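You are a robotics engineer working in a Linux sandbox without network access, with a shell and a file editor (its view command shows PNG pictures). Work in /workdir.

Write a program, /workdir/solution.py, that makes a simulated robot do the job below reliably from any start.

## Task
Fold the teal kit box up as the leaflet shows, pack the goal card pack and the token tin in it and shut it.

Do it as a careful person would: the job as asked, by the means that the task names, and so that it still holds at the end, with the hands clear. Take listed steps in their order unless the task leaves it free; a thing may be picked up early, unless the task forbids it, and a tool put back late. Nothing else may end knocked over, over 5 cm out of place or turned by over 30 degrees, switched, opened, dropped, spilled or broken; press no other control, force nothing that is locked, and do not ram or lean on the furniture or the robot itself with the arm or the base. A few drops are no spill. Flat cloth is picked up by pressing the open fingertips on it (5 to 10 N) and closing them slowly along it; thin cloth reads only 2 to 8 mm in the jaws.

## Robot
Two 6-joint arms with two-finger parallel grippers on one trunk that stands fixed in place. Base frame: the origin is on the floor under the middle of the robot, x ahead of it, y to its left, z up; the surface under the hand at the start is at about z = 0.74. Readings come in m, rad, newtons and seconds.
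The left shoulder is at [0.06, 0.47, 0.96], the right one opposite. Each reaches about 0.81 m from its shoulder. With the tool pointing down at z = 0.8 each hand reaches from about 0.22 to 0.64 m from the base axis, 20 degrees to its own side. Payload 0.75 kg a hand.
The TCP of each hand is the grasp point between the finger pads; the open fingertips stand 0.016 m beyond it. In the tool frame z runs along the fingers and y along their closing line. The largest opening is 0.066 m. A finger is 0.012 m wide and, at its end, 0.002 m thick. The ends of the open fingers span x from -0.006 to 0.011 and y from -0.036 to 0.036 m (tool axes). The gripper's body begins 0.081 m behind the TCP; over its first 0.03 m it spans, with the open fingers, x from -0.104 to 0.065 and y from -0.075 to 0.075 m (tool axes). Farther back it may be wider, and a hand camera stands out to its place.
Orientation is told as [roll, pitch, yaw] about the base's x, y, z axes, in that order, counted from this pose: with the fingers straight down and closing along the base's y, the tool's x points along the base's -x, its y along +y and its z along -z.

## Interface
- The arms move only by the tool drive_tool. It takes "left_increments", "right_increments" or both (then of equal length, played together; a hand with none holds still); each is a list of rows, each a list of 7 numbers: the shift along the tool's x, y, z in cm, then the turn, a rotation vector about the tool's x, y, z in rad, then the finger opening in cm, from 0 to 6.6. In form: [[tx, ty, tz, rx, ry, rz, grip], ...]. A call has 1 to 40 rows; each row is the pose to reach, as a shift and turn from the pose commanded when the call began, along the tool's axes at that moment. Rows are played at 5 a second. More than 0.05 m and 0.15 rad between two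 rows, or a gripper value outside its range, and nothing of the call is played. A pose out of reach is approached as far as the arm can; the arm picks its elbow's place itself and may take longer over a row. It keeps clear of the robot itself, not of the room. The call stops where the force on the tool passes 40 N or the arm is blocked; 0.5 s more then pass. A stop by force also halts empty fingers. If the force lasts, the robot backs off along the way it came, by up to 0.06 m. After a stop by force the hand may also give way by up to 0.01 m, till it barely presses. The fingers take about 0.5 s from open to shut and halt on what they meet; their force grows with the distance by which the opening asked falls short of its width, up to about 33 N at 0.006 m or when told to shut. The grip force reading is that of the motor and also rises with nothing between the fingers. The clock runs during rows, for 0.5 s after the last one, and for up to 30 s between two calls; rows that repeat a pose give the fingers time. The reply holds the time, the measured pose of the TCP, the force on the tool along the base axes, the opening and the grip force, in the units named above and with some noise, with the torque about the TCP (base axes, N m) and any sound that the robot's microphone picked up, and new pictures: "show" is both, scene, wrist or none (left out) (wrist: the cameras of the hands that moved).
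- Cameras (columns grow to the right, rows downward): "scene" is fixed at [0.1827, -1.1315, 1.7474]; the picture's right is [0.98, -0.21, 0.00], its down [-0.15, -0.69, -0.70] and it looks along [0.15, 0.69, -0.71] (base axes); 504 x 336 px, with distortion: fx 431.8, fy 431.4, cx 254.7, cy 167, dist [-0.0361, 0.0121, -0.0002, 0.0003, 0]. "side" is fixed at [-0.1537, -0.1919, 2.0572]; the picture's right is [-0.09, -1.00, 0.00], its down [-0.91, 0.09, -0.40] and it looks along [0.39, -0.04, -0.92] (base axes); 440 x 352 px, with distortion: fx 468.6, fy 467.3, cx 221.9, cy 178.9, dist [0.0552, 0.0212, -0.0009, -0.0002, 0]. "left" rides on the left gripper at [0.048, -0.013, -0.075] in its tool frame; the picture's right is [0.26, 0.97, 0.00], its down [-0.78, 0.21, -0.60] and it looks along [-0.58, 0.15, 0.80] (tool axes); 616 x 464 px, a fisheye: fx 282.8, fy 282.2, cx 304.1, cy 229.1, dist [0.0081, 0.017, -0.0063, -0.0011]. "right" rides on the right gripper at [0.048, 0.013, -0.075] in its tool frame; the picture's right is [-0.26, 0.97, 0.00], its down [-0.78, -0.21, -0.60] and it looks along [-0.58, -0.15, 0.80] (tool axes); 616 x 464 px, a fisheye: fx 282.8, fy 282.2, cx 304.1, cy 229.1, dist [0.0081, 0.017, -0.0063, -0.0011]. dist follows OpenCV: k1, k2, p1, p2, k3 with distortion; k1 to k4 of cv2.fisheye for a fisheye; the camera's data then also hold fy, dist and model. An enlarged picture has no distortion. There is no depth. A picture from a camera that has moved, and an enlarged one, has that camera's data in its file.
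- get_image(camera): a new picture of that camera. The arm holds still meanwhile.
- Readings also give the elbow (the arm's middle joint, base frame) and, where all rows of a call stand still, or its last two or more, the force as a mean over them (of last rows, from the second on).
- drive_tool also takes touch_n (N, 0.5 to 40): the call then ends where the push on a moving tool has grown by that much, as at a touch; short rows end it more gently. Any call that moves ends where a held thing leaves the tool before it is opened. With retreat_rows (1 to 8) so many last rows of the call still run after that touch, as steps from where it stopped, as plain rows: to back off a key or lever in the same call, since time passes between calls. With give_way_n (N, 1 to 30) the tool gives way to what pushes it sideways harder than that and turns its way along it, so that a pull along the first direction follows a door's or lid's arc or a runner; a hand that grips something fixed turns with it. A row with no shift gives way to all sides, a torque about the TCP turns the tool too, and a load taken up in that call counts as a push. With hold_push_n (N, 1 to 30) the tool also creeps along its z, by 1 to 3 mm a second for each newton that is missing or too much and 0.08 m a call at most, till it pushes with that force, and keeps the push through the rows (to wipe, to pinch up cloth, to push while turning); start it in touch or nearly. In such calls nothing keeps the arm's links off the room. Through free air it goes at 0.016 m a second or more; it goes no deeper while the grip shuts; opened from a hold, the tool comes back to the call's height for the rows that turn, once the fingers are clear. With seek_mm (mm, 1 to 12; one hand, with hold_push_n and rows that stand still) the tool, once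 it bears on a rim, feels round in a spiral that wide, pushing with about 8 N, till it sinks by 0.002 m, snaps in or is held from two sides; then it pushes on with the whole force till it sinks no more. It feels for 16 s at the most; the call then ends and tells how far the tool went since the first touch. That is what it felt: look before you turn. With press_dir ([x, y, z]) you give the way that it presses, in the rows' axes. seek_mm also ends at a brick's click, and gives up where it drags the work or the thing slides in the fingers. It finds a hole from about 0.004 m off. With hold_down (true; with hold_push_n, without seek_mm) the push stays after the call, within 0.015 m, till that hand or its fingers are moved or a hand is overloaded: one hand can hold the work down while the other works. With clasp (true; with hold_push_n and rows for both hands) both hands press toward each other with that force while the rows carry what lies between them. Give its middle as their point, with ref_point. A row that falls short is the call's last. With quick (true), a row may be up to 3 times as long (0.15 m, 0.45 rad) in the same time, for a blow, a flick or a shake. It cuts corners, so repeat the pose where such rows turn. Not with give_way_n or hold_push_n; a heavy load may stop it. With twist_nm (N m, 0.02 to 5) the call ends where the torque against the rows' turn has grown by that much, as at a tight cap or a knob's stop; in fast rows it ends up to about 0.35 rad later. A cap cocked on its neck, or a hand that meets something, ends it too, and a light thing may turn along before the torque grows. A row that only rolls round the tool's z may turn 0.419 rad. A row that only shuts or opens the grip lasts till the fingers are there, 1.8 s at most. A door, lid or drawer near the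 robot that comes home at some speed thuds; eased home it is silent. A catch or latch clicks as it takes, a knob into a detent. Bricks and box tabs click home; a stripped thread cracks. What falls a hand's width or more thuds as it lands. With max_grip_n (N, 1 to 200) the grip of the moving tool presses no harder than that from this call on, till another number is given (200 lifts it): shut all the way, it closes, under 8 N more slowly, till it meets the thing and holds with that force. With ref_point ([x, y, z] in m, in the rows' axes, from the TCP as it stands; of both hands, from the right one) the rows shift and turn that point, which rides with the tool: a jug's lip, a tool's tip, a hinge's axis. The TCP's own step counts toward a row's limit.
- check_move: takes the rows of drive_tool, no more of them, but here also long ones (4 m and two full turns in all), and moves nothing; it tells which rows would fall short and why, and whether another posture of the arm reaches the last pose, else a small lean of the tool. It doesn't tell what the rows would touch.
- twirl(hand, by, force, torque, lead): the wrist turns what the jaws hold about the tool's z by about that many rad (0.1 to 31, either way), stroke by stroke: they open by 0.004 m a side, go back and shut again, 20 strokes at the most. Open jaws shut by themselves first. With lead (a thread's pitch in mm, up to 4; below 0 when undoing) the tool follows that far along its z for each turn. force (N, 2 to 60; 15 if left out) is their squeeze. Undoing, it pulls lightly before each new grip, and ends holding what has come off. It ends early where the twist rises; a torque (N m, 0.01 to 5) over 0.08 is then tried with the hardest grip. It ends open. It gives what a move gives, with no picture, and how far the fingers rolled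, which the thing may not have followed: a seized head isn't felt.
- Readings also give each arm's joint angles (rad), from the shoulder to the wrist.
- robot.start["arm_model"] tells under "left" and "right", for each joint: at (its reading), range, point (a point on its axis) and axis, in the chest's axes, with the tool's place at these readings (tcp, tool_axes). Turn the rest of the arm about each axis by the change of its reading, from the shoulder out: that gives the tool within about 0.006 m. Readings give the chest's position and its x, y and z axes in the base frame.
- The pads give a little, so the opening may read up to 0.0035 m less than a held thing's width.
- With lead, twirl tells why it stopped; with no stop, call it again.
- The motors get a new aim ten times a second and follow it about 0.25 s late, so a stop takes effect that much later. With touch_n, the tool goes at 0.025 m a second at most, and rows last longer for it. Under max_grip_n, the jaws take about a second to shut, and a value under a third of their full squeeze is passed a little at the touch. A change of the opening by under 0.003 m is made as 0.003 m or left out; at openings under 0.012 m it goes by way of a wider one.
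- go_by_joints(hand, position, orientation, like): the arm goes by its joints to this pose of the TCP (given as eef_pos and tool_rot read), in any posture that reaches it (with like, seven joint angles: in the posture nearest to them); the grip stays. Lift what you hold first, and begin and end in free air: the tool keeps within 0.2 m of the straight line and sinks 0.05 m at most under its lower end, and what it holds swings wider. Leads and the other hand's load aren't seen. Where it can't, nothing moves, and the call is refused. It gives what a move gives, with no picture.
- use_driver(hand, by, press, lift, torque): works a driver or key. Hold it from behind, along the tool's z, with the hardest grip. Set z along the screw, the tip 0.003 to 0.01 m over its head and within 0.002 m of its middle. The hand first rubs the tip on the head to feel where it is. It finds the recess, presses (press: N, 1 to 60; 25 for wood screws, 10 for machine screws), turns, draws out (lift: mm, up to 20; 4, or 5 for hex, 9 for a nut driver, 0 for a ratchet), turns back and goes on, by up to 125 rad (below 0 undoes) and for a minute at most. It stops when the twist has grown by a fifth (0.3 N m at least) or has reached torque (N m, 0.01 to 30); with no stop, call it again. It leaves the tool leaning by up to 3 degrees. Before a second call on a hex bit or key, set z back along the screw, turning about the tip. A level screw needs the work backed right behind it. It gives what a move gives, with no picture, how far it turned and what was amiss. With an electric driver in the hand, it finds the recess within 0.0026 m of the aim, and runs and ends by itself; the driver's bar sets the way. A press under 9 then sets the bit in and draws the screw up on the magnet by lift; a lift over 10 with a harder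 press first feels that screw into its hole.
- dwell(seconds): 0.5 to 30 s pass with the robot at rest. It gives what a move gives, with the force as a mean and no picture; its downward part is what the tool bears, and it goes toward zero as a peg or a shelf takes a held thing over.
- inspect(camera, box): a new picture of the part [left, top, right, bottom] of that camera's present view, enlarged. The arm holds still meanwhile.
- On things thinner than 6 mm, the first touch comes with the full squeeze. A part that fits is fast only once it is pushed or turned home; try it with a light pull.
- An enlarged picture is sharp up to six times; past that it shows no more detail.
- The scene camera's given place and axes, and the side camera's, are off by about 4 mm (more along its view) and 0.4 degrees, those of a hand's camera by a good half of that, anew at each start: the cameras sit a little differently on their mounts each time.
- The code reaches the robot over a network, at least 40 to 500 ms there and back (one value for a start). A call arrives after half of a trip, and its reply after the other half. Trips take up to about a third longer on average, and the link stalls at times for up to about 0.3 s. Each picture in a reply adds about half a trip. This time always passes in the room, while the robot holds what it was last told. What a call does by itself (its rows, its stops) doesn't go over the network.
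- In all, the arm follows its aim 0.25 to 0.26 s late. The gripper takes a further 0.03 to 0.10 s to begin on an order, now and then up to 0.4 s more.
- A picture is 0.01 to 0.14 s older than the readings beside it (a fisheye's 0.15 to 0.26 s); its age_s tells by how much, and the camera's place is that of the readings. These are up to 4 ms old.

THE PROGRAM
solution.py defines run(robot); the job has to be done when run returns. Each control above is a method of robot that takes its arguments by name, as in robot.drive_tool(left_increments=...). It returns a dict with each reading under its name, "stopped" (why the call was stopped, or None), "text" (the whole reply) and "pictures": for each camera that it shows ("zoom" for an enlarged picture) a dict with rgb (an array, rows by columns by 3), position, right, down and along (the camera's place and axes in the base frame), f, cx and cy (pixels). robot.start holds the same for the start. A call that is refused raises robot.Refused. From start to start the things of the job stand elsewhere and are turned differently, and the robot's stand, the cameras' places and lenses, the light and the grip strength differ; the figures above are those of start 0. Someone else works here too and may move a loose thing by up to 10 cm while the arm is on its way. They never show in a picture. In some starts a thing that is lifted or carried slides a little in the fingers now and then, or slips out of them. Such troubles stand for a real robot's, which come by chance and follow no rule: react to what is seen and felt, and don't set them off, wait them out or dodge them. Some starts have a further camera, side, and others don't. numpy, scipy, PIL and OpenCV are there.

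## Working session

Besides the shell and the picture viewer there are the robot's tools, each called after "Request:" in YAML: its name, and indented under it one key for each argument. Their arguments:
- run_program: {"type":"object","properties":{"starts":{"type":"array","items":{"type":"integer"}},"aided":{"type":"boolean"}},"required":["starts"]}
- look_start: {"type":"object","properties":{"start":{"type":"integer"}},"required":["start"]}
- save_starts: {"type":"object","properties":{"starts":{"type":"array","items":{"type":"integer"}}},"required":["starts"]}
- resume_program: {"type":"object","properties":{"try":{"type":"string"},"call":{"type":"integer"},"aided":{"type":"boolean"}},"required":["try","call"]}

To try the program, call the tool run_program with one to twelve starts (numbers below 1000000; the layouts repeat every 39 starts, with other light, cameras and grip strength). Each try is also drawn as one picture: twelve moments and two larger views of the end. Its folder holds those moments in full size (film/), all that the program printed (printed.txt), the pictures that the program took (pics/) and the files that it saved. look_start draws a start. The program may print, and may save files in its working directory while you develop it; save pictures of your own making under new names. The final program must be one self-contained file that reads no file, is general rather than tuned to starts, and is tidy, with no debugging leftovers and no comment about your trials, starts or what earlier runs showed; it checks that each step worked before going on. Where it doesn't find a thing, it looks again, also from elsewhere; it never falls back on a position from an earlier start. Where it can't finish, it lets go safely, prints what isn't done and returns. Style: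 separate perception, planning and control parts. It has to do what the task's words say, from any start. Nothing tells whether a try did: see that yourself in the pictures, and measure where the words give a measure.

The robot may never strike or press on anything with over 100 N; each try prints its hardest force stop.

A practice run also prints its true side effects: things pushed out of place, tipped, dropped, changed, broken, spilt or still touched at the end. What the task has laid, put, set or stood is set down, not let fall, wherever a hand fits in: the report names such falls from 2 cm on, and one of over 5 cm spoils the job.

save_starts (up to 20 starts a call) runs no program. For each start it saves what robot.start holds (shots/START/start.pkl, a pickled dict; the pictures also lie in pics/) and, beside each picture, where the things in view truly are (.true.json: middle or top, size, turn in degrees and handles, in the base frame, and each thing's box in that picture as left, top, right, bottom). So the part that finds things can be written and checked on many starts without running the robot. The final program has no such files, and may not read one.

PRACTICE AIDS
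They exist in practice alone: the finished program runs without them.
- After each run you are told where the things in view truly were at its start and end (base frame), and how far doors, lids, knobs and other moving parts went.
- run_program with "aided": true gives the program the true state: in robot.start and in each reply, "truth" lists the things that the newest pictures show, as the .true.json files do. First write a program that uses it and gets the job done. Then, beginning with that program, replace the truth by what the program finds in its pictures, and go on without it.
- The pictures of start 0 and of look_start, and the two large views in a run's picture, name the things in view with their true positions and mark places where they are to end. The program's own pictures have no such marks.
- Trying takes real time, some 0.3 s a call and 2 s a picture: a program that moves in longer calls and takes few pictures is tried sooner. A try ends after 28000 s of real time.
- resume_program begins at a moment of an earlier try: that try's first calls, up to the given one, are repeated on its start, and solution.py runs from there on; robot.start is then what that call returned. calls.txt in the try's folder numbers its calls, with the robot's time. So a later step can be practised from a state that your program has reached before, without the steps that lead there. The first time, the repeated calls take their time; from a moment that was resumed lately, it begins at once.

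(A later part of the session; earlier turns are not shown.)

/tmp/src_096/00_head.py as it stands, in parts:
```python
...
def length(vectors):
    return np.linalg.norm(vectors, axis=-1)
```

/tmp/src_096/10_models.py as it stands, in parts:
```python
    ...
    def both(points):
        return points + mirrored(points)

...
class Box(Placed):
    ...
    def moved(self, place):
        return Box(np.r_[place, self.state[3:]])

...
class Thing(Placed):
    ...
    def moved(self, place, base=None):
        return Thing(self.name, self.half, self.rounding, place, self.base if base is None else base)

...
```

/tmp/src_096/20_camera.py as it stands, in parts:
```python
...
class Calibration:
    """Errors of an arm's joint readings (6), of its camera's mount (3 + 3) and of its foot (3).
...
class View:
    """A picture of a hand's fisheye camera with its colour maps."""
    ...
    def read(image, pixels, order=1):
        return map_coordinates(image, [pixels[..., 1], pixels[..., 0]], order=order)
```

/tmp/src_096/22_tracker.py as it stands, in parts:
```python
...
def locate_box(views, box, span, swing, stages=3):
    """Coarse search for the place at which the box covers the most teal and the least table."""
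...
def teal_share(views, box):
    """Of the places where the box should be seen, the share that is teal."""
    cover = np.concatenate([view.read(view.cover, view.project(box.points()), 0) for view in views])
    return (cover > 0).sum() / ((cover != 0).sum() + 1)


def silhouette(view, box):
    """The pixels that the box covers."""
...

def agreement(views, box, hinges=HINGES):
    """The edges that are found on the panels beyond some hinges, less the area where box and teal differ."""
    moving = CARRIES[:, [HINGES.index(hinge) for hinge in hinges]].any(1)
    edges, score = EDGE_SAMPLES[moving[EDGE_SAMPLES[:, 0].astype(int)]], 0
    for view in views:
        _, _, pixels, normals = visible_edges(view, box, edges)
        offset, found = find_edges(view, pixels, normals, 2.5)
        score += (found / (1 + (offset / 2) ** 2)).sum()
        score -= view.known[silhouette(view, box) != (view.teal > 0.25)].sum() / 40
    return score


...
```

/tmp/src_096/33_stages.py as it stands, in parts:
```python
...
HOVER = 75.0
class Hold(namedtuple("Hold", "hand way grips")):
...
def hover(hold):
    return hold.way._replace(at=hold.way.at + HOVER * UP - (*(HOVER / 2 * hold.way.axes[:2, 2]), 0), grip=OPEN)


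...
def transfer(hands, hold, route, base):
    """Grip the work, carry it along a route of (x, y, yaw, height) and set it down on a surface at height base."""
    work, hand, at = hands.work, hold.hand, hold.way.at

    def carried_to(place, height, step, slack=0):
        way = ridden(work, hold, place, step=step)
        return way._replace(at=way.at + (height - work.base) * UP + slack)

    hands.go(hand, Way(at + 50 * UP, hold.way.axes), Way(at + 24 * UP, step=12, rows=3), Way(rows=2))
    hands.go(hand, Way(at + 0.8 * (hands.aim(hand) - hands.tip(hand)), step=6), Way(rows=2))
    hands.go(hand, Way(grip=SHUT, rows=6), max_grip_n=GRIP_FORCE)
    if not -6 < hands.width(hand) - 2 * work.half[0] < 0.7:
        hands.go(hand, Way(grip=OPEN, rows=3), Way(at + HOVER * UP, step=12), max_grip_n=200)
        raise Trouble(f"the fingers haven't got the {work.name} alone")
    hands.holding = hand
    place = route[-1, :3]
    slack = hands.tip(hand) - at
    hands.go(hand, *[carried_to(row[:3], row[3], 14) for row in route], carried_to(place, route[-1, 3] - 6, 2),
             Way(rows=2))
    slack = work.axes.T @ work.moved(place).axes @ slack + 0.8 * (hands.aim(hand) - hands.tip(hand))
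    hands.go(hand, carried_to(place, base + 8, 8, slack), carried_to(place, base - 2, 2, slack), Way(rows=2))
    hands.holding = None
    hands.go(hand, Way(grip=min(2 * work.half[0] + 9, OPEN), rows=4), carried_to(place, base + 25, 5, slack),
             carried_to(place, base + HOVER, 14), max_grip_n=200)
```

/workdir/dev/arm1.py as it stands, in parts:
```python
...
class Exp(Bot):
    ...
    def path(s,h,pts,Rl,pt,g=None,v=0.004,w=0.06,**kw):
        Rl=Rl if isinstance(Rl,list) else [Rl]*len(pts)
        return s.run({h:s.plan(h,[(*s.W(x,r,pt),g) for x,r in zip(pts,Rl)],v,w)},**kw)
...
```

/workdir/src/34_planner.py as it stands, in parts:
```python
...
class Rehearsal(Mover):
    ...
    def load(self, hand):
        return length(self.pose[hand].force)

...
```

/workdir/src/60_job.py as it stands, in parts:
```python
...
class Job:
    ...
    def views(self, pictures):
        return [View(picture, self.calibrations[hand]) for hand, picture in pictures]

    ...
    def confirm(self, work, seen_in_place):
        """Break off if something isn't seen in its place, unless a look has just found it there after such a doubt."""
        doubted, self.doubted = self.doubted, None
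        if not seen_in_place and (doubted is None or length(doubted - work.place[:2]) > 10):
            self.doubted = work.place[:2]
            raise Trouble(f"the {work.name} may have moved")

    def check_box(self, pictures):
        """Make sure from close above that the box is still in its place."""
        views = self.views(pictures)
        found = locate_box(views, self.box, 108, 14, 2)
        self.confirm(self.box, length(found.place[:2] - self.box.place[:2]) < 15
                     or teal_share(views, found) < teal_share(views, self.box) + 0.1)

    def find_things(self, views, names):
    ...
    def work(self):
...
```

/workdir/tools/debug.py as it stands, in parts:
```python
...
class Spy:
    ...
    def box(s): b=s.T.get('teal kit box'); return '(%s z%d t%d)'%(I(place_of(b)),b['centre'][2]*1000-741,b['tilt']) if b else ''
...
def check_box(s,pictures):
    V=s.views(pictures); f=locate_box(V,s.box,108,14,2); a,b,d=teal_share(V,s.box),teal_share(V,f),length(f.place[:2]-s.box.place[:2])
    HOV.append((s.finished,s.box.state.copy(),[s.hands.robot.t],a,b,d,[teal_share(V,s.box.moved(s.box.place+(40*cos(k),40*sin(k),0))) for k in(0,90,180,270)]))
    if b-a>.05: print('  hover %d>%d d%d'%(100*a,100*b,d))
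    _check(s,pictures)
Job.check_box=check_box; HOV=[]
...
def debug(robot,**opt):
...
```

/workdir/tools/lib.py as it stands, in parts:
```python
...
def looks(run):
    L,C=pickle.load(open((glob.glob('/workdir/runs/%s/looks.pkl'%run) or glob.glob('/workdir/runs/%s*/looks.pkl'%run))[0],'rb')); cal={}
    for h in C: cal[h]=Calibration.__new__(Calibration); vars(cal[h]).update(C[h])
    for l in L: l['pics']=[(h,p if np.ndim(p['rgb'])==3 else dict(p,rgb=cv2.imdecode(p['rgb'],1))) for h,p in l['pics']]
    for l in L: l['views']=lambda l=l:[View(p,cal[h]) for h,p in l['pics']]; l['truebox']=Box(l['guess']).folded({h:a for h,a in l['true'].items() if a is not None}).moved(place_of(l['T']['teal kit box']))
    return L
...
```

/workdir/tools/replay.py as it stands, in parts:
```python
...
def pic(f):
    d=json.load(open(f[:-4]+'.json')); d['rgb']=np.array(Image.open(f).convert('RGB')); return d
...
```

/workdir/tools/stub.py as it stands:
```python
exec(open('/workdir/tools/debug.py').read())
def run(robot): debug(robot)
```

```bash
cd /workdir && export OMP_NUM_THREADS=1; cat > tools/hover.py <<'E'
"""collect hover-check cases: hover.py RUN... -> dev/hover/RUN.pkl (file names, state)"""
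exec(open('/workdir/tools/replay.py').read())
def cal_of(run):
    cal={}
    for h,c in pickle.load(open('/workdir/runs/%s/looks.pkl'%run,'rb'))[1].items(): cal[h]=Calibration.__new__(Calibration); vars(cal[h]).update(c)
    return cal
def views_of(fs,cal): return [View(pic(f),cal[f[:-4].split('_')[-1]]) for f in fs]
if __name__=='__main__':
  os.makedirs('/workdir/dev/hover',exist_ok=True)
  for run in sys.argv[1:]:
    if not os.path.exists('/workdir/runs/%s/hov.pkl'%run): continue
    cal=cal_of(run); H=pickle.load(open('/workdir/runs/%s/hov.pkl'%run,'rb')); G={}
    for f in sorted(glob.glob('/workdir/runs/%s/pics/*_left.png'%run)+glob.glob('/workdir/runs/%s/pics/*_right.png'%run)): G.setdefault(int(os.path.basename(f).split('_')[0]),[]).append(f)
    G=[G[k] for k in sorted(G)][10:]; out=[]; i=0
    for st,state,t,a,b,d,_ in H:
        for j in range(i,min(i+14,len(G))):
            if abs(teal_share(views_of(G[j],cal),Box(state))-a)<.0012: out.append((G[j],st,state,t,a,b,d)); i=j+1; break
    print(run,len(H),len(out),flush=True); pickle.dump((cal,out),open('/workdir/dev/hover/%s.pkl'%run,'wb'))
E
(python3 tools/hover.py $(ls runs | grep ^099_) > /tmp/a.txt 2>&1 & python3 tools/hover.py $(ls runs | grep ^096_) > /tmp/b.txt 2>&1; wait); cat /tmp/a.txt /tmp/b.txt
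```

```text
099_start41 31 31
099_start43 35 35
099_start44 38 38
099_start48 6 6
099_start52 33 33
099_start54 29 28
099_start81 41 40
099_start84 35 35
099_start85 35 35
099_start87 10 10
096_start11 27 25
096_start18 29 29
096_start41 29 29
096_start42 28 28
096_start43 0 0
096_start44 34 34
096_start49 34 33
096_start51 28 25
096_start54 29 28
096_start7 32 32
096_start9 32 0
```

```bash
cd /workdir && export OMP_NUM_THREADS=1; cat > /tmp/x.py <<'E'
__name__='x'
exec(open('/workdir/tools/hover.py').read())
def stats(V,b):
    s=np.zeros(3)
    for v in V:
        m,t=silhouette(v,b),v.teal>.25
        s+=v.known[m&t].sum(),v.known[m&~t].sum(),v.known[~m&t].sum()
    return s
k=int(sys.argv[1]); rng=np.random.default_rng(k); R=[]
for f in sorted(glob.glob('dev/hover/*.pkl'))[k::2]:
    cal,C=pickle.load(open(f,'rb'))
    for fs,st,state,t,a,b,d in C:
        V=views_of(fs,cal); B=Box(state)
        for dist in (0,rng.choice([22,40,80])):
            w=rng.uniform(0,360); G=B.moved(B.place+(dist*cos(w),dist*sin(w),0)); F=locate_box(V,G,108,14,2)
            R.append((f[10:-4],st+(f[10:13]=='096')*(st>1)*2,t[0],dist,length(F.place[:2]-G.place[:2]),length(F.place[:2]-B.place[:2]),teal_share(V,G),teal_share(V,F),stats(V,G),stats(V,F),len(V)))
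pickle.dump(R,open('/tmp/hov%d.pkl'%k,'wb'))
E
time (python3 /tmp/x.py 0 & python3 /tmp/x.py 1; wait); cat > /tmp/y.py <<'E'
import pickle,numpy as np
R=pickle.load(open('/tmp/hov0.pkl','rb'))+pickle.load(open('/tmp/hov1.pkl','rb'))
dist=np.array([r[3] for r in R]); d=np.array([r[4] for r in R]); a=np.array([r[6] for r in R]); b=np.array([r[7] for r in R]); G=np.array([r[8] for r in R]); F=np.array([r[9] for r in R]); st=np.array([r[1] for r in R])
iou=lambda s:s[:,0]/s.sum(1); stray=lambda s:s[:,2]/(s[:,0]+s[:,2])
def rep(n,al): print('%-28s'%n,*['%d:%d/%d'%(k,al[dist==k].sum(),(dist==k).sum()) for k in(0,22,40,80)],'false at',sorted(st[al&(dist==0)]))
rep('now',(d>=15)&(b>=a+.1))
for m in(.0,.03,.06,.1): rep('iou+%.2f'%m,(d>=15)&(iou(F)>iou(G)+m))
for m in(.0,.02,.04): rep('stray+%.2f'%m,(d>=15)&(stray(F)+m<stray(G)))
for m in(.06,.1,.14,.18): rep('stray>%.2f'%m,(stray(G)>m))
print(np.percentile(stray(G)[dist==0],[50,90,99,100]),np.percentile(iou(G)[dist==0],[0,1,10,50]))
E
python3 /tmp/y.py | sed 's/np.int64//g; s/[()]//g'
```

```text
now                          0:31/554 22:67/179 40:129/188 80:146/187 false at [1, 2, 2, 2, 2, 2, 2, 3, 3, 3, 4, 4, 4, 4, 4, 4, 10, 10, 10, 15, 15, 15, 15, 15, 15, 15, 15, 15, 16, 16, 16]
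iou+0.00                     0:0/554 22:123/179 40:175/188 80:176/187 false at []
iou+0.03                     0:0/554 22:109/179 40:167/188 80:175/187 false at []
iou+0.06                     0:0/554 22:95/179 40:161/188 80:173/187 false at []
iou+0.10                     0:0/554 22:52/179 40:141/188 80:170/187 false at []
stray+0.00                   0:0/554 22:96/179 40:156/188 80:170/187 false at []
stray+0.02                   0:0/554 22:80/179 40:143/188 80:170/187 false at []
stray+0.04                   0:0/554 22:66/179 40:128/188 80:167/187 false at []
stray>0.06                   0:231/554 22:164/179 40:182/188 80:186/187 false at [0, 1, 1, 1, 1, 1, 1, 1, 1, 1, 2, 2, 2, 2, 2, 2, 2, 2, 2, 2, 3, 3, 3, 3, 3, 3, 3, 3, 3, 3, 4, 4, 4, 4, 4, 4, 4, 4, 4, 4, 4, 4, 4, 4, 4, 4, 4, 4, 5, 5, 5, 5, 5, 5, 5, 5, 5, 5, 5, 5, 5, 5, 5, 5, 5, 5, 5, 5, 5, 5, 5, 5, 6, 6, 6, 6, 6, 6, 6, 6, 6, 6, 6, 6, 6, 6, 6, 6, 6, 6, 6, 7, 7, 7, 7, 7, 7, 7, 8, 8, 8, 8, 8, 8, 8, 8, 8, 8, 8, 8, 8, 8, 8, 9, 9, 9, 9, 9, 9, 9, 9, 9, 9, 9, 9, 9, 9, 9, 9, 9, 9, 9, 10, 10, 10, 10, 10, 10, 10, 10, 10, 10, 10, 10, 10, 10, 10, 10, 10, 10, 10, 10, 10, 10, 10, 10, 10, 10, 10, 10, 10, 10, 10, 10, 10, 10, 10, 10, 10, 10, 10, 10, 10, 11, 11, 11, 11, 11, 11, 11, 11, 11, 11, 11, 11, 11, 12, 12, 12, 12, 12, 12, 12, 12, 12, 12, 12, 12, 12, 13, 13, 13, 13, 13, 14, 14, 14, 15, 15, 15, 15, 15, 15, 15, 15, 15, 15, 15, 15, 15, 15, 15, 15, 16, 16, 16, 16, 16, 16, 16, 16]
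stray>0.10                   0:72/554 22:124/179 40:160/188 80:184/187 false at [3, 3, 3, 3, 3, 3, 3, 4, 4, 4, 4, 4, 4, 4, 5, 5, 5, 5, 5, 5, 6, 6, 6, 6, 6, 6, 6, 7, 7, 7, 7, 8, 8, 9, 9, 9, 9, 9, 10, 10, 10, 10, 10, 10, 10, 10, 10, 10, 10, 10, 10, 10, 10, 11, 11, 11, 11, 11, 11, 11, 11, 11, 11, 14, 15, 15, 15, 16, 16, 16, 16, 16]
stray>0.14                   0:14/554 22:58/179 40:131/188 80:179/187 false at [5, 7, 9, 10, 10, 11, 11, 11, 11, 11, 11, 14, 16, 16]
stray>0.18                   0:0/554 22:28/179 40:88/188 80:168/187 false at []
[0.0497203  0.10479927 0.15510727 0.17607822] [0.47503845 0.68250632 0.83660919 0.88784327]
real	0m58.389s
user	1m38.602s
sys	0m0.778s
```

```bash
cd /workdir && export OMP_NUM_THREADS=1; python3 - <<'E'
import sys; sys.path.insert(0,'/workdir/tools'); from sub import sub
sub('src/22_tracker.py','''def agreement(views, box, hinges=HINGES):''','''def overlap(views, box):
    """Of the pixels that are teal or covered by the box, the share that is both."""
    masks = [(view.known, view.teal > 0.25, silhouette(view, box)) for view in views]
    return sum(known[a & b].sum() for known, a, b in masks) / (1 + sum(known[a | b].sum() for known, a, b in masks))


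def agreement(views, box, hinges=HINGES):''')
sub('src/60_job.py','''        found = locate_box(views, self.box, 108, 14, 2)
        self.confirm(self.box, length(found.place[:2] - self.box.place[:2]) < 15
                     or teal_share(views, found) < teal_share(views, self.box) + 0.1)
''','''        found, fit = locate_box(views, self.box, 108, 14, 2), overlap(views, self.box)
        elsewhere = length(found.place[:2] - self.box.place[:2]) > 15 and overlap(views, found) > fit + 0.02
        self.confirm(self.box, fit > 0.45 and not elsewhere)
''')
sub('tools/debug.py','''    V=s.views(pictures); f=locate_box(V,s.box,108,14,2); a,b,d=teal_share(V,s.box),teal_share(V,f),length(f.place[:2]-s.box.place[:2])
    HOV.append((s.finished,s.box.state.copy(),[s.hands.robot.t],a,b,d,[teal_share(V,s.box.moved(s.box.place+(40*cos(k),40*sin(k),0))) for k in(0,90,180,270)]))
    if b-a>.05: print('  hover %d>%d d%d'%(100*a,100*b,d))
''','''    a=overlap(s.views(pictures),s.box)
    if a<.6: print('  overlap %d'%(100*a))
''')
E
cat >> /tmp/y.py <<'E'
rep('new',((d>=15)&(iou(F)>iou(G)+.02))|(iou(G)<.45))
print([(r[0],r[1],round(float(iou(G)[i]),2),r[10]) for i,r in enumerate(R) if r[3]==0 and iou(G)[i]<.7])
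E
python3 /tmp/y.py | tail -2; for f in runs/099_*/trace.txt; do grep " transfer " $f | awk '{print $4,$5,$6,$7,$8,$9,$10,$11,$12,$13,$14}' | sed -E 's/f\(0 0 0\)//' | tr '\n' '|' | sed -E 's/[lr]\(0 0 3[0-9]\)[^|]*\|[^|]*\|/\n/g' | sed "s/^/${f:14:2} /"; echo; done | grep w | cut -c1-260
```

```text
new                          0:0/554 22:114/179 40:168/188 80:176/187 false at []
[('099_start84', 16, 0.63, 2), ('099_start84', 16, 0.58, 2), ('096_start18', 16, 0.5, 2), ('096_start7', 16, 0.48, 2), ('096_start7', 16, 0.68, 2), ('099_start52', 16, 0.68, 2), ('099_start85', 16, 0.68, 2)]
41 r(-3 1 14)e(-2 1 0)w55 F(2 -2 3)g9 |r(-171 -231 60)e(-2 -2 -2)w55 F(-1 1 2)g9 |r(-172 -234 16)e(0 0 5)w55 F(9 -5 11)g9 |r(-171 -231 88)e(-1 0 1)w64 F(0 0 -4)g0 |
41 l(-2 -2 9)e(1 1 -1)w52 F(-1 -4 4)g9 |l(115 -273 61)e(2 2 1)w52 F(-1 -2 2)g9 |l(114 -273 8)e(1 0 4)w52 F(-5 -11 10)g9 |l(115 -273 88)e(1 1 0)w63 F(0 2 -5)g0 |
43 l(0 -1 10)e(1 2 -2)w52 F(-5 -3 3)g8 |l(-14 84 16)e(0 1 -2)w52 F(-5 -5 3)g8 |l(-12 85 9)e(-2 1 0)w52 F(-3 -6 4)g8 |l(-14 84 86)e(0 1 0)w63 F(6 7 -5)g0 |
43 r(0 0 10)e(-2 -2 -5)w55 F(-4 -3 3)g10 |r(-169 -262 13)e(-2 1 -1)w55 F(1 0 2)g9 |r(-169 -264 4)e(-2 0 2)w55 F(-6 -2 18)g9 |r(-169 -262 83)e(-6 -2 -77)w63 F(-4 -2 8)g0 STOP|
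43 r(-1 0 8)e(-1 0 0)w55 F(4 2 3)g9 |r(-8 -365 58)e(1 1 -2)w55 F(-2 -2 2)g9 |r(-11 -367 10)e(-1 -3 0)w55 F(2 0 2)g9 |r(-8 -365 86)e(-1 0 0)w64 F(-1 -3 -5)g0 |
43 r(-2 2 13)e(2 2 -2)w52 F(4 -11 2)g7 |r(-113 -148 59)e(1 -1 -4)w52 F(-1 1 1)g7 |r(-115 -151 15)e(1 -2 -2)w52 F(3 -4 5)g7 |r(-113 -148 87)e(2 0 0)w62 F(-1 1 -5)g0 |
44 r(0 -1 11)e(1 2 0)w52 F(-5 -4 3)g9 |r(-164 -435 16)e(0 1 0)w52 F(-3 0 3)g9 |r(-163 -434 9)e(0 0 3)w52 F(-6 -2 12)g8 |r(-164 -435 86)e(-2 0 0)w63 F(5 1 -5)g0 |
44 r(0 1 10)e(0 2 -1)w55 F(2 -7 2)g9 |r(223 -363 14)e(1 1 0)w55 F(-1 -3 3)g9 |r(220 -362 7)e(-1 0 0)w55 F(-1 -1 12)g9 |r(223 -363 84)e(-1 0 -1)w64 F(0 0 -4)g0 |
44 r(1 0 8)e(-1 -1 0)w55 F(1 0 2)g9 |r(47 448 58)e(0 -1 -3)w55 F(1 2 1)g9 |r(48 449 11)e(-1 0 -1)w55 F(0 0 3)g9 |r(47 448 86)e(0 1 1)w64 F(1 1 -5)g0 |
44 r(0 -1 9)e(1 -1 -1)w52 F(0 0 2)g7 |r(335 9 59)e(-1 0 -2)w52 F(2 -1 2)g8 |r(338 7 10)e(1 1 0)w52 F(-9 4 3)g8 |r(335 9 87)e(1 0 0)w62 F(1 0 -4)g0 |
48 l(0 -1 11)e(-1 2 1)w52 F(-2 -2 3)g8 |l(36 107 16)e(-1 1 -1)w52 F(-4 -4 4)g8 |l(36 108 10)e(1 1 1)w52 F(-3 -5 4)g9 |l(36 107 86)e(0 -1 0)w63 F(6 6 -5)g0 |
48 l(0 1 14)e(-1 3 0)w55 F(-1 -2 3)g10 |l(23 1 15)e(2 0 1)w55 F(-2 -6 3)g10 |l(21 5 11)e(-1 2 2)w55 F(-3 -10 6)g9 |l(23 1 85)e(-1 -1 -2)w64 F(1 5 -5)g0 |
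48 l(1 2 13)e(1 3 2)w55 F(-4 -12 4)g9 |l(13 -21 15)e(0 -1 0)w55 F(-2 -5 7)g9 |l(15 -15 13)e(2 1 2)w55 F(-3 -10 5)g9 |l(13 -21 85)e(1 0 2)w64 F(4 12 -5)g0 |
52 l(0 -2 10)e(-1 3 0)w55 F(3 -5 4)g8 |l(48 -50 16)e(0 0 -2)w55 F(4 -6 2)g8 |l(48 -49 9)e(-1 1 1)w55 F(3 -4 3)g8 |l(48 -50 86)e(1 0 -1)w65 F(-5 8 -5)g0 |
52 l(1 0 9)e(2 -1 -2)w0 F(-5 3 1)g18 |l(0 0 83)e(1 1 -1)w65 F(1 -1 -4)g0 |
52 l(0 0 9)e(-1 0 -2)w55 F(3 -2 7)g8 |l(-173 -134 58)e(-2 1 -4)w55 F(-4 6 1)g8 |l(-171 -135 11)e(-1 1 -1)w55 F(-1 -1 6)g8 |l(-173 -134 86)e(1 0 1)w65 F(0 0 -5)g0 |
52 r(1 0 10)e(-2 -1 -4)w52 F(0 0 3)g9 |r(-271 -37 59)e(-2 0 -2)w52 F(1 1 2)g8 |r(-268 -37 8)e(0 -1 1)w52 F(2 -4 7)g8 |r(-271 -37 87)e(0 1 0)w62 F(0 4 -5)g0 |
54 r(0 0 11)e(2 0 -5)w55 F(5 -4 3)g9 |r(266 -146 14)e(2 -1 0)w55 F(0 0 2)g9 |r(266 -145 4)e(0 2 3)w55 F(3 -6 11)g9 |r(266 -146 84)e(0 0 0)w64 F(1 0 -6)g0 |
54 l(1 -1 10)e(1 3 1)w52 F(-3 -3 4)g8 |l(93 99 15)e(1 1 -1)w52 F(-7 -7 3)g8 |l(94 100 10)e(1 1 1)w52 F(-6 -8 4)g9 |l(93 99 85)e(2 0 1)w62 F(0 2 -4)g0 |
54 r(0 0 8)e(-1 2 -1)w55 F(2 -2 5)g10 |r(358 32 58)e(-1 0 -2)w55 F(-2 1 2)g9 |r(361 33 9)e(1 -1 4)w55 F(-13 6 8)g9 |r(358 32 86)e(0 -1 0)w64 F(1 -1 -4)g0 |
54 l(0 0 11)e(0 2 -1)w52 F(-3 -4 2)g8 |l(-4 -61 16)e(0 0 -1)w52 F(-5 -6 3)g8 |l(-4 -59 9)e(2 2 1)w52 F(-3 -4 4)g9 |l(-4 -61 86)e(0 -1 1)w63 F(7 6 -5)g0 |
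54 l(-1 0 11)e(3 1 -4)w52 F(6 -2 2)g8 |l(252 60 59)e(0 0 -3)w52 F(0 -1 3)g8 |l(253 58 10)e(2 -1 1)w52 F(0 0 7)g8 |l(252 60 87)e(1 1 0)w62 F(0 -1 -4)g0 |
81 l(2 -1 11)e(0 4 1)w55 F(1 -8 4)g9 |l(-54 16 13)e(-2 0 0)w55 F(2 -11 4)g9 |l(-51 19 7)e(1 3 5)w55 F(3 -12 5)g9 |l(-54 16 83)e(0 1 2)w64 F(-3 13 -4)g0 |
81 l(0 -1 10)e(0 1 0)w55 F(2 -3 5)g9 |l(122 -7 61)e(-1 -2 -5)w55 F(1 -4 2)g9 |l(123 -5 12)e(-1 1 1)w55 F(0 -3 2)g9 |l(122 -7 86)e(0 0 1)w65 F(-4 12 -4)g0 |
81 r(-1 -2 10)e(0 0 -2)w0 F(-1 -1 0)g14 |r(0 0 83)e(0 0 0)w66 F(0 -1 -4)g0 |
81 r(1 0 10)e(-2 -1 -3)w55 F(0 0 6)g9 |r(-109 153 58)e(-1 -2 -4)w55 F(-1 -3 1)g9 |r(-110 154 11)e(-1 -1 -1)w55 F(1 0 6)g9 |r(-109 153 86)e(-1 1 0)w65 F(1 2 -4)g0 |
81 l(0 -1 9)e(-1 3 -4)w52 F(-4 8 3)g8 |l(-272 47 58)e(-1 1 -1)w52 F(0 -1 2)g8 |l(-268 46 7)e(-1 3 -1)w52 F(0 6 4)g9 |l(-272 47 86)e(-1 -2 0)w63 F(0 0 -6)g0 |
84 r(0 0 10)e(-2 -1 -5)w55 F(8 1 5)g8 |r(-57 206 58)e(-1 0 -3)w55 F(1 0 2)g8 |r(-57 204 8)e(-3 1 -1)w55 F(-6 -2 7)g7 |r(-57 206 86)e(-1 0 -1)w64 F(1 0 -5)g0 |
84 l(0 3 14)e(-1 1 0)w52 F(0 -2 2)g9 |l(223 -173 60)e(-1 -2 -4)w52 F(-1 0 1)g9 |l(228 -172 18)e(-1 -1 0)w52 F(-4 -10 3)g8 |l(223 -173 88)e(1 -1 1)w63 F(1 1 -4)g0 |
85 r(0 0 8)e(1 0 -4)w55 F(5 4 3)g9 |r(187 -172 58)e(3 0 -3)w55 F(0 1 2)g9 |r(185 -172 8)e(2 1 0)w55 F(3 5 8)g9 |r(187 -172 86)e(-1 -1 0)w64 F(-2 -3 -4)g0 |
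85 l(0 0 12)e(-1 3 0)w52 F(0 -2 3)g8 |l(144 -235 60)e(-1 -1 -2)w52 F(0 0 2)g9 |l(147 -237 15)e(-1 -2 2)w52 F(-3 -4 7)g8 |l(144 -235 88)e(0 0 0)w63 F(1 0 -5)g0 |
87 l(0 -1 11)e(1 1 0)w52 F(-2 -2 2)g9 |l(40 106 16)e(0 1 0)w52 F(-3 -4 4)g9 |l(41 106 9)e(-1 0 1)w52 F(-4 -4 4)g9 |l(40 106 86)e(0 0 1)w63 F(6 7 -5)g0 |
87 l(-2 -1 10)e(-1 -2 0)w55 F(2 9 2)g9 |l(8 22 16)e(0 2 -6)w55 F(-1 -5 2)g10 |l(6 17 13)e(1 -1 -1)w55 F(2 9 3)g9 |l(8 22 84)e(0 0 -2)w64 F(-2 -9 -4)g0 |
87 l(0 0 10)e(0 -3 -1)w55 F(3 10 1)g10 |l(-44 0 14)e(-2 -2 -4)w55 F(-2 -6 -1)g9 |l(-42 -2 9)e(-1 -2 0)w55 F(2 6 2)g9 |l(-44 0 84)e(-1 -1 1)w64 F(0 -3 -5)g0 |
```

```bash
cd /workdir && python3 - <<'E'
import sys; sys.path.insert(0,'/workdir/tools'); from sub import sub
sub('src/60_job.py','fit > 0.45 and','fit > 0.4 and')
sub('src/33_stages.py','''    hands.go(hand, Way(grip=min(2 * work.half[0] + 9, OPEN), rows=4), carried_to(place, base + 25, 5, slack),
             carried_to(place, base + HOVER, 14), max_grip_n=200)''','''    hands.go(hand, carried_to(place, base, 2, slack), Way(grip=min(2 * work.half[0] + 9, OPEN), rows=4),
             carried_to(place, base + 25, 5, slack), carried_to(place, base + HOVER, 14), max_grip_n=200)''')
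E
for n in 52 81; do grep -B5 -A1 "transfer.*w0 " runs/099_start$n/trace.txt | cut -c1-130; grep -B4 -A3 "haven't got" runs/099_start$n/out.txt | cut -c1-140; done
```

```text
392 1093.6 attempt l(274 187 234)e(1 1 1)f(0 0 0)w65 F(6 -5 0)g0 r(274 -73 234)e(0 0 1)f(0 0 0)w65 F(-4 -8 -3)g0
393 1095.7 attempt l(341 187 234)e(0 0 1)f(0 0 0)w65 F(-5 5 -2)g0 r(341 -73 234)e(1 3 0)f(0 0 0)w65 F(-3 -4 0)g0
394 1101.6 action l(0 0 83)e(-1 -1 -1)f(0 0 0)w65 F(-8 7 1)g0 r(-191 -438 234)e(1 1 2)f(0 0 0)w65 F(5 5 2)g0
395 1103.9 transfer l(0 0 32)e(-2 0 -1)f(0 0 0)w65 F(-1 -1 4)g0
396 1105.8 transfer l(1 0 9)e(0 -1 -1)f(0 0 0)w65 F(-8 7 3)g0
397 1110.7 transfer l(1 0 9)e(2 -1 -2)f(0 0 0)w0 F(-5 3 1)g18
398 1113.8 transfer l(0 0 83)e(1 1 -1)f(0 0 0)w65 F(1 -1 -4)g0
  goal card pack left grip p40 (566 98 211)>(500 120 180) m10
  1096 see (307 37 0) moved (0 0 0) true(312 38 1 z0 t0) s86
   now (501 118 0) own (194 80 0) true (507 117 0) z0
  goal card pack left grip p0 (501 118 0)>(334 37 0) m8
Trying again: the fingers haven't got the goal card pack alone
  1130 see (307 37 0) moved (0 0 0) true(312 38 1 z0 t0) s86
   now (506 170 -1) own (200 132 0) true (511 172 0) z0
  goal card pack left grip p0 (506 170 -1)>(334 37 -180) m7
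455 1402.3 attempt l(272 186 244)e(0 -1 1)f(0 0 0)w65 F(4 -6 0)g0 r(272 -74 244)e(0 0 0)f(0 0 0)w66 F(-4 -8 -2)g0
456 1404.7 attempt l(339 186 244)e(2 -1 0)f(0 0 0)w65 F(-2 4 -1)g0 r(339 -74 244)e(0 1 0)f(0 0 0)w66 F(-4 -8 -1)g0
457 1411.0 action l(152 -380 245)e(0 0 0)f(0 0 0)w65 F(-5 4 0)g0 r(0 0 83)e(0 0 1)f(0 0 0)w66 F(6 6 2)g0
458 1413.6 transfer r(0 0 32)e(1 2 -3)f(0 0 0)w66 F(4 4 1)g0
459 1415.7 transfer r(-1 -2 10)e(1 1 -1)f(0 0 0)w66 F(8 8 3)g0
460 1421.0 transfer r(-1 -2 10)e(0 0 -2)f(0 0 0)w0 F(-1 -1 0)g14
461 1424.3 transfer r(0 0 83)e(0 0 0)f(0 0 0)w66 F(0 -1 -4)g0
  goal card pack left grip p50 (569 -6 207)>(460 -60 180) m6
  1405 see (305 36 0) moved (0 0 0) true(310 39 -1 z0 t0) flap=20/61 s80
   now (462 -60 0) own (157 -96 0) true (466 -60 179) z0
  goal card pack right grip p0 (462 -60 180)>(332 36 180) m19
Trying again: the fingers haven't got the goal card pack alone
  1439 see (305 36 0) moved (0 0 0) true(310 39 -1 z0 t0) flap=18/61 s81
   now (431 -124 -3) own (126 -160 0) true (435 -124 176) z0
  goal card pack right grip p0 (431 -124 -3)>(332 36 0) m10
```

```bash
cd /workdir && for n in 41 52 81; do grep -B9 "swing.*STOP" runs/099_start$n/trace.txt | cut -d' ' -f2- | cut -c1-140; done; echo; cat tools/seg.py; grep -n "fold_side\|swing\|overfold" runs/099_start44/trace.txt | sed -n 1,32p | cut -d' ' -f2- | cut -c1-140
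```

```text
160.4 fold_side l(0 140 110)e(1 -1 1)f(0 0 0)w0 F(-6 2 2)g22 r(143 -94 110)e(-1 0 1)f(0 0 0)w66 F(1 2 2)g0
164.1 reach_under r(122 -58 8)e(-2 0 -1)f(0 0 0)w66 F(-4 -7 4)g0
168.3 fold_side l(-29 24 2)e(-3 0 -1)f(0 0 -21)w51 F(0 -4 22)g0
169.6 swing r(113 -58 11)e(0 0 0)f(0 0 0)w66 F(4 7 -6)g0 l(-29 24 2)e(-3 0 -1)f(0 0 -21)w51 F(0 -4 22)g0
170.8 swing r(109 -58 19)e(0 0 -1)f(0 0 0)w66 F(4 7 -6)g0 l(-29 24 2)e(-3 0 -1)f(0 0 -21)w51 F(1 -5 23)g0
172.0 swing r(103 -58 25)e(-1 -1 -2)f(-2 0 1)w66 F(8 8 -8)g0 l(-29 24 2)e(-2 0 -1)f(1 0 -21)w51 F(-4 -3 24)g1
173.3 swing r(95 -58 30)e(-2 0 0)f(-4 0 0)w59 F(8 7 -6)g1 l(-29 24 2)e(-2 0 -1)f(3 0 -21)w52 F(-4 -4 26)g1
174.5 swing r(86 -58 32)e(1 -1 4)f(-5 0 -2)w49 F(9 4 -5)g0 l(-29 24 2)e(-2 0 -1)f(3 0 -20)w52 F(-6 -2 26)g2
175.7 swing r(77 -58 31)e(6 -2 2)f(-5 2 -6)w46 F(11 5 -1)g0 l(-29 24 2)e(-2 0 -1)f(3 -1 -19)w52 F(-2 -1 27)g2
176.9 swing r(69 -58 28)e(16 -5 3)f(-5 2 -9)w46 F(0 -2 0)g0 l(-29 24 2)e(-3 0 -1)f(3 -1 -17)w52 F(2 -1 3)g0 STOP stopped in row 3 (left hand
--
325.0 reach_under r(-122 -58 8)e(1 0 1)f(0 0 0)w65 F(-4 -4 2)g0
329.2 fold_side l(29 24 2)e(0 2 -1)f(0 0 -21)w51 F(4 -9 18)g0
330.4 swing r(-113 -58 11)e(0 1 0)f(0 0 0)w65 F(-4 -2 3)g0 l(29 24 2)e(0 2 -1)f(0 0 -21)w51 F(4 -9 19)g0
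331.6 swing r(-109 -58 19)e(-1 1 -1)f(0 0 0)w66 F(-2 0 -7)g0 l(29 24 2)e(0 2 -2)f(0 0 -21)w51 F(0 -3 21)g0
332.8 swing r(-103 -58 25)e(0 0 -1)f(2 -1 1)w66 F(-3 0 -8)g0 l(29 24 2)e(0 2 -1)f(-1 1 -21)w51 F(2 -2 21)g0
334.1 swing r(-95 -58 30)e(-1 0 -1)f(4 -2 0)w59 F(-8 -1 3)g0 l(29 24 2)e(0 3 -2)f(-2 1 -21)w51 F(2 -2 19)g0
335.4 swing r(-86 -58 32)e(0 -1 -1)f(5 -1 -1)w50 F(-13 -4 6)g0 l(29 24 2)e(0 3 -1)f(-3 1 -21)w51 F(5 -4 23)g0
336.6 swing r(-78 -58 31)e(8 -8 0)f(5 -1 -3)w45 F(-9 -3 6)g0 l(29 24 2)e(0 4 -2)f(-3 1 -21)w51 F(7 -6 20)g0
337.8 swing r(-69 -58 28)e(3 -7 -1)f(3 0 -5)w45 F(-16 -10 14)g0 l(29 24 2)e(0 4 -2)f(-2 0 -21)w51 F(5 -3 21)g0
339.3 swing r(-63 -58 24)e(1 -5 4)f(3 2 -7)w45 F(-3 -2 5)g0 l(29 24 2)e(3 6 -2)f(-2 -1 -21)w51 F(-1 4 4)g0 STOP stopped in row 3 (right hand
166.6 reach_under r(122 -58 8)e(-1 0 0)f(0 0 0)w65 F(-3 -5 3)g0
170.9 fold_side l(-29 24 2)e(-1 1 -1)f(0 0 -21)w51 F(5 -3 23)g0
172.2 swing r(112 -58 12)e(0 0 0)f(0 0 0)w65 F(5 6 -6)g0 l(-29 24 2)e(-1 1 -1)f(0 0 -21)w51 F(5 -4 24)g0
173.5 swing r(108 -58 20)e(-1 0 -1)f(0 0 0)w65 F(6 8 -7)g0 l(-29 24 2)e(-1 1 -1)f(0 0 -21)w51 F(5 -4 24)g0
174.7 swing r(102 -58 26)e(-1 0 -2)f(-2 0 1)w65 F(8 6 -10)g0 l(-29 24 2)e(-1 1 -1)f(1 0 -21)w51 F(-1 -2 22)g0
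176.0 swing r(94 -58 30)e(-2 0 1)f(-4 0 0)w59 F(9 5 -6)g0 l(-29 24 2)e(-1 1 -1)f(2 0 -21)w52 F(-2 -2 25)g0
177.3 swing r(86 -58 32)e(1 -1 2)f(-5 0 -2)w49 F(11 5 -3)g0 l(-29 24 2)e(-1 1 0)f(3 0 -21)w52 F(-6 0 25)g0
178.8 swing r(77 -58 31)e(9 -4 -1)f(-5 2 -5)w46 F(11 3 -2)g0 l(-29 24 2)e(-1 1 0)f(3 -1 -20)w53 F(-3 0 28)g2
179.7 swing r(77 -58 31)e(5 -2 1)f(-6 2 -6)w46 F(14 6 -2)g0 l(-29 24 2)e(-1 1 0)f(3 -1 -18)w53 F(-5 2 27)g2
180.7 swing r(69 -58 28)e(16 -4 6)f(-5 2 -9)w46 F(-1 -4 2)g0 l(-29 24 2)e(-1 1 0)f(3 -1 -16)w52 F(-2 2 4)g1 STOP stopped in row 2 (left hand
370.2 reach_under r(-122 -58 8)e(-1 0 1)f(0 0 0)w66 F(-4 -2 4)g0
374.7 fold_side l(29 24 2)e(1 1 -1)f(0 0 -21)w51 F(2 -6 19)g0
376.2 swing r(-114 -58 8)e(-1 1 0)f(0 0 0)w66 F(-4 -2 4)g0 l(29 24 2)e(1 2 -1)f(0 0 -21)w51 F(2 -7 20)g0
377.6 swing r(-111 -58 15)e(0 0 0)f(0 0 0)w66 F(-2 0 -6)g0 l(29 24 2)e(1 2 -1)f(0 0 -21)w51 F(2 -5 20)g0
379.1 swing r(-106 -58 22)e(1 0 -1)f(2 0 1)w66 F(-2 1 -8)g0 l(29 24 2)e(1 2 -1)f(-1 0 -21)w51 F(1 1 19)g0
380.6 swing r(-100 -58 27)e(0 0 -3)f(4 -1 1)w66 F(-5 1 -11)g0 l(29 24 2)e(1 2 -1)f(-2 0 -21)w51 F(5 -6 20)g0
381.9 swing r(-93 -58 31)e(-1 1 -2)f(4 -2 0)w57 F(-11 0 4)g0 l(29 24 2)e(1 2 -1)f(-2 1 -21)w51 F(4 -7 21)g0
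383.3 swing r(-85 -58 32)e(-3 0 -2)f(3 -2 -1)w48 F(-13 -2 8)g0 l(29 24 2)e(1 2 -1)f(-2 1 -21)w51 F(2 -2 22)g0
384.8 swing r(-77 -58 31)e(-6 4 -4)f(4 -2 -2)w45 F(-15 -1 8)g0 l(29 24 2)e(1 2 0)f(-2 1 -21)w51 F(4 -5 24)g0
386.2 swing r(-69 -58 28)e(-12 7 -1)f(3 -2 -3)w45 F(2 1 -1)g0 l(29 24 2)e(2 3 0)f(-2 1 -21)w51 F(2 -1 0)g0 STOP stopped in row 3 (left hand)

import sys,re
run,step=sys.argv[1:3]; which=[int(a) for a in sys.argv[3:]]
L=open('/workdir/runs/%s/trace.txt'%run).read().split('\n'); segs=[]; on=False
for l in L:
    if not l: continue
    n=l.split()[2]
    if n in('attempt','action'): on=False
    elif n==step and not on: on=True; segs.append([])
    if on: segs[-1].append(l)
print(run,step,len(segs))
for k in which:
    print('--',k); prev={}
    for l in segs[k][1:-1]:
        out=[l.split()[0]]
        for m in re.finditer(r'([lr])\(([^)]*)\)e\(([^)]*)\)f\(([^)]*)\)w(\d+) F\(([^)]*)\)g(\d+)',l):
            out.append('%s(%s)e(%s)f(%s)F(%s)'%m.group(1,2,3,4,6) if prev.get(m[1])!=m[2] or abs(int(m[4].split()[2]))<14 else '%s e(%s)F%s'%(m[1],m[3],m[6].split()[2])); prev[m[1]]=m[2]
        print(*out,'STOP'*('STOP' in l))
218.0 fold_side l(0 140 110)e(0 -1 0)f(0 0 0)w0 F(-6 1 2)g26 r(143 -94 110)e(-1 0 -1)f(0 0 0)w65 F(0 1 2)g0
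233.3 fold_side l(-29 24 2)e(-1 -1 -1)f(0 0 -21)w51 F(-1 -3 24)g0
235.0 swing r(114 -58 8)e(7 -1 -3)f(-1 0 3)w66 F(7 8 -11)g1 l(-29 24 2)e(-1 -1 -1)f(1 0 -21)w51 F(3 -4 25)g0
236.6 swing r(111 -58 16)e(5 -2 -3)f(-4 -1 3)w66 F(8 6 -12)g1 l(-29 24 2)e(-2 -2 0)f(2 0 -21)w51 F(-2 -3 25)g0
238.0 swing r(106 -58 23)e(0 -1 1)f(-5 0 3)w66 F(9 5 -9)g1 l(-29 24 2)e(-2 -1 0)f(3 0 -21)w51 F(-5 -3 27)g0
239.6 swing r(99 -58 28)e(-12 1 4)f(-6 1 1)w65 F(7 5 -4)g0 l(-29 24 2)e(-1 -1 0)f(4 0 -19)w52 F(-4 -2 27)g1
241.8 overfold r(98 -58 52)e(-3 0 1)f(0 0 0)w65 F(1 8 -5)g0 l(-29 24 2)e(-2 -1 0)f(0 0 -17)w51 F(2 -2 22)g0
244.7 fold_side l(-29 24 92)e(1 -1 2)f(0 0 0)w51 F(0 0 -4)g0 r(125 -58 110)e(-1 0 1)f(0 0 0)w65 F(-1 0 -5)g0
258.7 fold_side l(0 140 110)e(1 -1 0)f(0 0 0)w0 F(-6 0 0)g26 r(143 -94 110)e(-1 0 0)f(0 0 0)w65 F(0 1 3)g0
267.3 fold_side l(-29 24 2)e(-1 0 -1)f(0 0 -21)w51 F(1 -1 27)g0
268.7 swing r(113 -58 11)e(0 0 1)f(0 0 0)w65 F(3 8 -7)g0 l(-29 24 2)e(-1 0 -1)f(0 0 -20)w51 F(-3 -2 26)g0
270.1 swing r(109 -58 19)e(0 -1 0)f(0 0 0)w65 F(3 8 -8)g0 l(-29 24 2)e(-1 0 -1)f(0 0 -19)w51 F(1 -2 24)g0
271.6 swing r(103 -58 25)e(0 -2 -3)f(-2 1 0)w66 F(6 9 -10)g1 l(-29 24 2)e(-1 0 -1)f(1 -1 -19)w51 F(-1 -1 23)g0
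273.0 swing r(95 -58 30)e(-4 2 4)f(-4 2 0)w59 F(6 7 -4)g0 l(-29 24 2)e(-1 0 -1)f(3 -1 -19)w51 F(-3 -1 22)g0
274.5 swing r(86 -58 32)e(3 1 3)f(-5 1 -3)w50 F(9 6 -3)g0 l(-29 24 2)e(-1 0 -1)f(3 -1 -19)w52 F(-1 -1 27)g0
275.9 swing r(77 -58 31)e(7 0 2)f(-6 2 -6)w46 F(10 6 -2)g0 l(-29 24 2)e(-1 0 0)f(3 -1 -18)w52 F(-6 0 26)g1
276.9 swing r(77 -58 31)e(-10 -1 3)f(-6 2 -8)w45 F(6 5 0)g0 l(-29 24 2)e(-1 0 0)f(4 -1 -16)w52 F(-3 1 24)g1
278.6 swing r(66 -58 26)e(3 -2 0)f(-4 2 -12)w44 F(5 -1 14)g0 l(-29 24 2)e(-1 0 0)f(3 -1 -16)w52 F(-1 -1 21)g1
279.8 swing r(63 -58 24)e(6 -1 2)f(-4 2 -13)w44 F(7 -4 20)g0 l(-29 24 2)e(-1 1 -1)f(2 -1 -16)w52 F(-1 0 20)g1
281.0 swing r(61 -58 21)e(10 0 3)f(-3 2 -14)w44 F(5 -1 20)g0 l(-29 24 2)e(-1 0 0)f(2 -1 -16)w52 F(0 1 24)g1
282.1 swing r(61 -58 21)e(10 0 3)f(-3 2 -14)w44 F(6 -2 19)g0 l(-29 24 2)e(-1 0 0)f(2 -1 -16)w52 F(-1 1 25)g0
285.6 overfold r(98 -58 52)e(-2 0 -1)f(0 0 0)w62 F(-2 -6 4)g0 l(-29 24 2)e(-1 0 -1)f(0 0 -16)w52 F(2 -2 20)g0
288.4 fold_side l(-29 24 92)e(-1 -1 1)f(0 0 0)w52 F(1 0 -6)g0 r(125 -58 110)e(-1 -1 2)f(0 0 0)w62 F(0 1 -5)g0
375.1 fold_side l(0 140 110)e(0 -2 0)f(0 0 0)w0 F(0 0 3)g25 r(-143 -94 110)e(0 1 2)f(0 0 0)w66 F(7 4 -4)g0
390.5 fold_side l(29 24 2)e(-2 0 -1)f(0 0 -21)w51 F(0 -3 21)g0
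392.2 swing r(-114 -58 8)e(-7 2 -2)f(1 0 3)w66 F(-15 -9 6)g0 l(29 24 2)e(-2 1 -1)f(-1 0 -21)w51 F(3 -6 22)g0
393.6 swing r(-111 -58 16)e(-6 1 -4)f(4 1 2)w66 F(-6 -1 -12)g0 l(29 24 2)e(-2 1 -1)f(-2 0 -21)w50 F(3 -2 22)g0
395.1 swing r(-106 -58 23)e(2 1 0)f(6 0 3)w66 F(-6 2 -11)g0 l(29 24 2)e(-2 2 -1)f(-4 0 -21)w51 F(2 2 20)g0
396.5 swing r(-99 -58 28)e(1 1 -2)f(6 -1 1)w66 F(-7 3 -8)g0 l(29 24 2)e(-2 2 -1)f(-4 1 -21)w51 F(6 -5 20)g0
398.1 swing r(-95 -58 30)e(0 0 -2)f(5 -2 0)w60 F(-6 3 -9)g1 l(29 24 2)e(-2 2 -1)f(-3 1 -21)w51 F(8 -8 24)g0
399.7 swing r(-92 -58 31)e(5 -5 -1)f(5 -2 0)w55 F(-13 -5 6)g0 l(29 24 2)e(-2 2 -1)f(-3 1 -20)w51 F(6 -5 21)g0
401.9 overfold r(-98 -58 52)e(1 0 1)f(0 0 0)w61 F(6 5 -6)g0 l(29 24 2)e(-2 2 -1)f(0 0 -20)w51 F(0 -2 23)g0
```

```bash
cd /workdir && python3 tools/marks.py 099_start41 | head -12; cat > solution.py <<'E'
exec(open('/workdir/tools/debug.py').read())
def run(robot): debug(robot,resume='099',first=once,forces=1,camera='right left scene',watch=['far front ear','far back ear','front wall','back wall','lid'])
E
cat src/12_hand.py; cat tools/clear.py | head -40
```

```text
099_start41 0 crease the lid: 11; 0 act: 20; 1 crease the far side: 27; 1 act: 36; 2 act: 49; 2 act: 67; 3 crease the near side: 84; 3 act: 90; 4 raise the near side: 106; 4 act: 112; 5 turn in the far back ear: 131; 5 act: 137; 6 turn in the near back ear: 155; 6 act: 161; 7 act: 179; 8 turn in the near front ear: 196; 8 act: 202; 9 crease the inner wall: 219; 9 act: 225; 10 lock the front wall: 234; 10 act: 246; 11 turn in the near wing: 279; 11 act: 285; 12 turn in the far wing: 300; 12 act: 306; 13 act: 324; 14 act: 339; 15 pack the box: 352; 15 shift: 367; 15 shift: 376; 16 act: 386
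OPEN = 66.0


def frustum(first, second):
    """Corners of two rectangles (x0, x1, y0, y1, z) in tool axes."""
    return np.array([(x, y, z) for x0, x1, y0, y1, z in (first, second) for x in (x0, x1) for y in (y0, y1)], float)


FINGER = frustum((-3, 9, 0, 2, 16), (-26, 30, 6, 25, -48))
GRIPPER_BODY = np.vstack([
    frustum((-15, 21, -75, 75, -74), (-15, 21, -75, 75, -98)),
    frustum((43, 65, -24, 24, -70), (20, 65, -24, 24, -92)),
    frustum((-110, -95, -25, 25, -97), (-110, -40, -25, 25, -137)),
    frustum((-33, 33, -33, 33, -150), (-33, 33, -33, 33, -220))])


def fingers(opening):
    """Corner points of the two fingers in tool axes."""
    return [(FINGER + vec(0, opening / 2, 0)) * (1, s, 1) for s in (1, -1)]


"""dry run of all stages with the dense hand model: hand-hand (true and commanded) and body-box clearances"""
exec(open('/workdir/tools/lib.py').read()); exec(open('/workdir/tools/fake.py').read())
sys.path.insert(0,'/workdir/dev'); import model
n=int(sys.argv[1]); only=list(map(int,sys.argv[2:])); R=Fake(n); J=Job(R); H=J.hands; J.room=room0(n); P=Planner(J.room); box=Box(place_of(truth0(n)['teal kit box']))
for h in HANDS: H.reset(h)
H.approach=H.travel; H.missing=lambda h: np.zeros(3); H.tip=H.aim; _play=H.play; worst={}; import copy
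I=lambda a:' '.join('%d'%x for x in a)
def cloud(p): return {k:v@p.axes.T+p.tcp for k,v in model.hand(p.grip).items()}
def play(paths,**o):
    cnt=max(map(len,paths.values())); W=Walls(box).tree if box.outline()[:,2].max()>750 else None
    full={h:paths[h]+paths[h][-1:]*(cnt-len(paths[h])) for h in paths}; cm={h:copy.deepcopy(H.arms[h]).commands(full[h])[1:] if h in paths else [H.arms[h].command]*cnt for h in HANDS}
    for i in sorted({*range(0,cnt,2),cnt-1}):
        X={h:cloud(full[h][i] if h in paths else H.pose[h]) for h in HANDS}; A={h:np.vstack(list(x.values()))[::2] for h,x in X.items()}; C={h:np.vstack(list(cloud(cm[h][i]).values()))[::2] for h in HANDS}
        d={'hands':cKDTree(A[LEFT]).query(A[RIGHT],distance_upper_bound=40)[0].min(),'cmd':cKDTree(C[LEFT]).query(C[RIGHT],distance_upper_bound=40)[0].min()}
        for h in paths:
            d[h[0]+'-room']=J.room.clearance(A[h]).min()+12; d[h[0]+'-table']=X[h]['body'][:,2].min()-TABLE; d[h[0]+'-body']=body_clearance(C[h]).min()+15
            if W: d[h[0]+'-box']=W.query(X[h]['body'],distance_upper_bound=40)[0].min()
        dd,j=cKDTree(C[LEFT]).query(C[RIGHT],distance_upper_bound=40); m=dd.argmin()
        if dd[m]<min(12,worst.get('cmd',(99,))[0]): worst['at']=[I((q-cm[h][i].tcp)@cm[h][i].axes) for h,q in((LEFT,C[LEFT][j[m]]),(RIGHT,C[RIGHT][m]))]+[I(box.to_own(C[RIGHT][m]))]
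        dd,j=cKDTree(A[LEFT]).query(A[RIGHT],distance_upper_bound=40); m=dd.argmin()
        if dd[m]<min(12,worst.get('hands',(99,))[0]): worst['tat']=[I((q-p.tcp)@p.axes)+'@'+I(box.to_own(p.tcp)) for p,q in(((full[h][i] if h in paths else H.pose[h]),q) for h,q in((LEFT,A[LEFT][j[m]]),(RIGHT,A[RIGHT][m])))]
        for k,v in d.items():
            if v<min(18,worst.get(k,(99,))[0]): worst[k]=(round(v),R.n-n0,i)
    _play(paths,**o)
H.play=play
for i,st in enumerate(STAGES):
    worst={}; n0=R.n; t=R.t
    if not P.suits(st,box.place,[]): box=box.moved(P.station(STAGES[i:],box,[]))
    if st.goals and(not only or i in only):
        H.work=GROUND; H.travel(**nodding(box,-9)); H.travel(**nodding(box,9)); n0=R.n; H.work=box; st.act(H); box=st.expected(box); H.work=GROUND; H.travel(**nodding(box,-9))
        print(i,st.name,box.place,'%.0fs'%(R.t-t),worst)
    box=st.expected(box)
```

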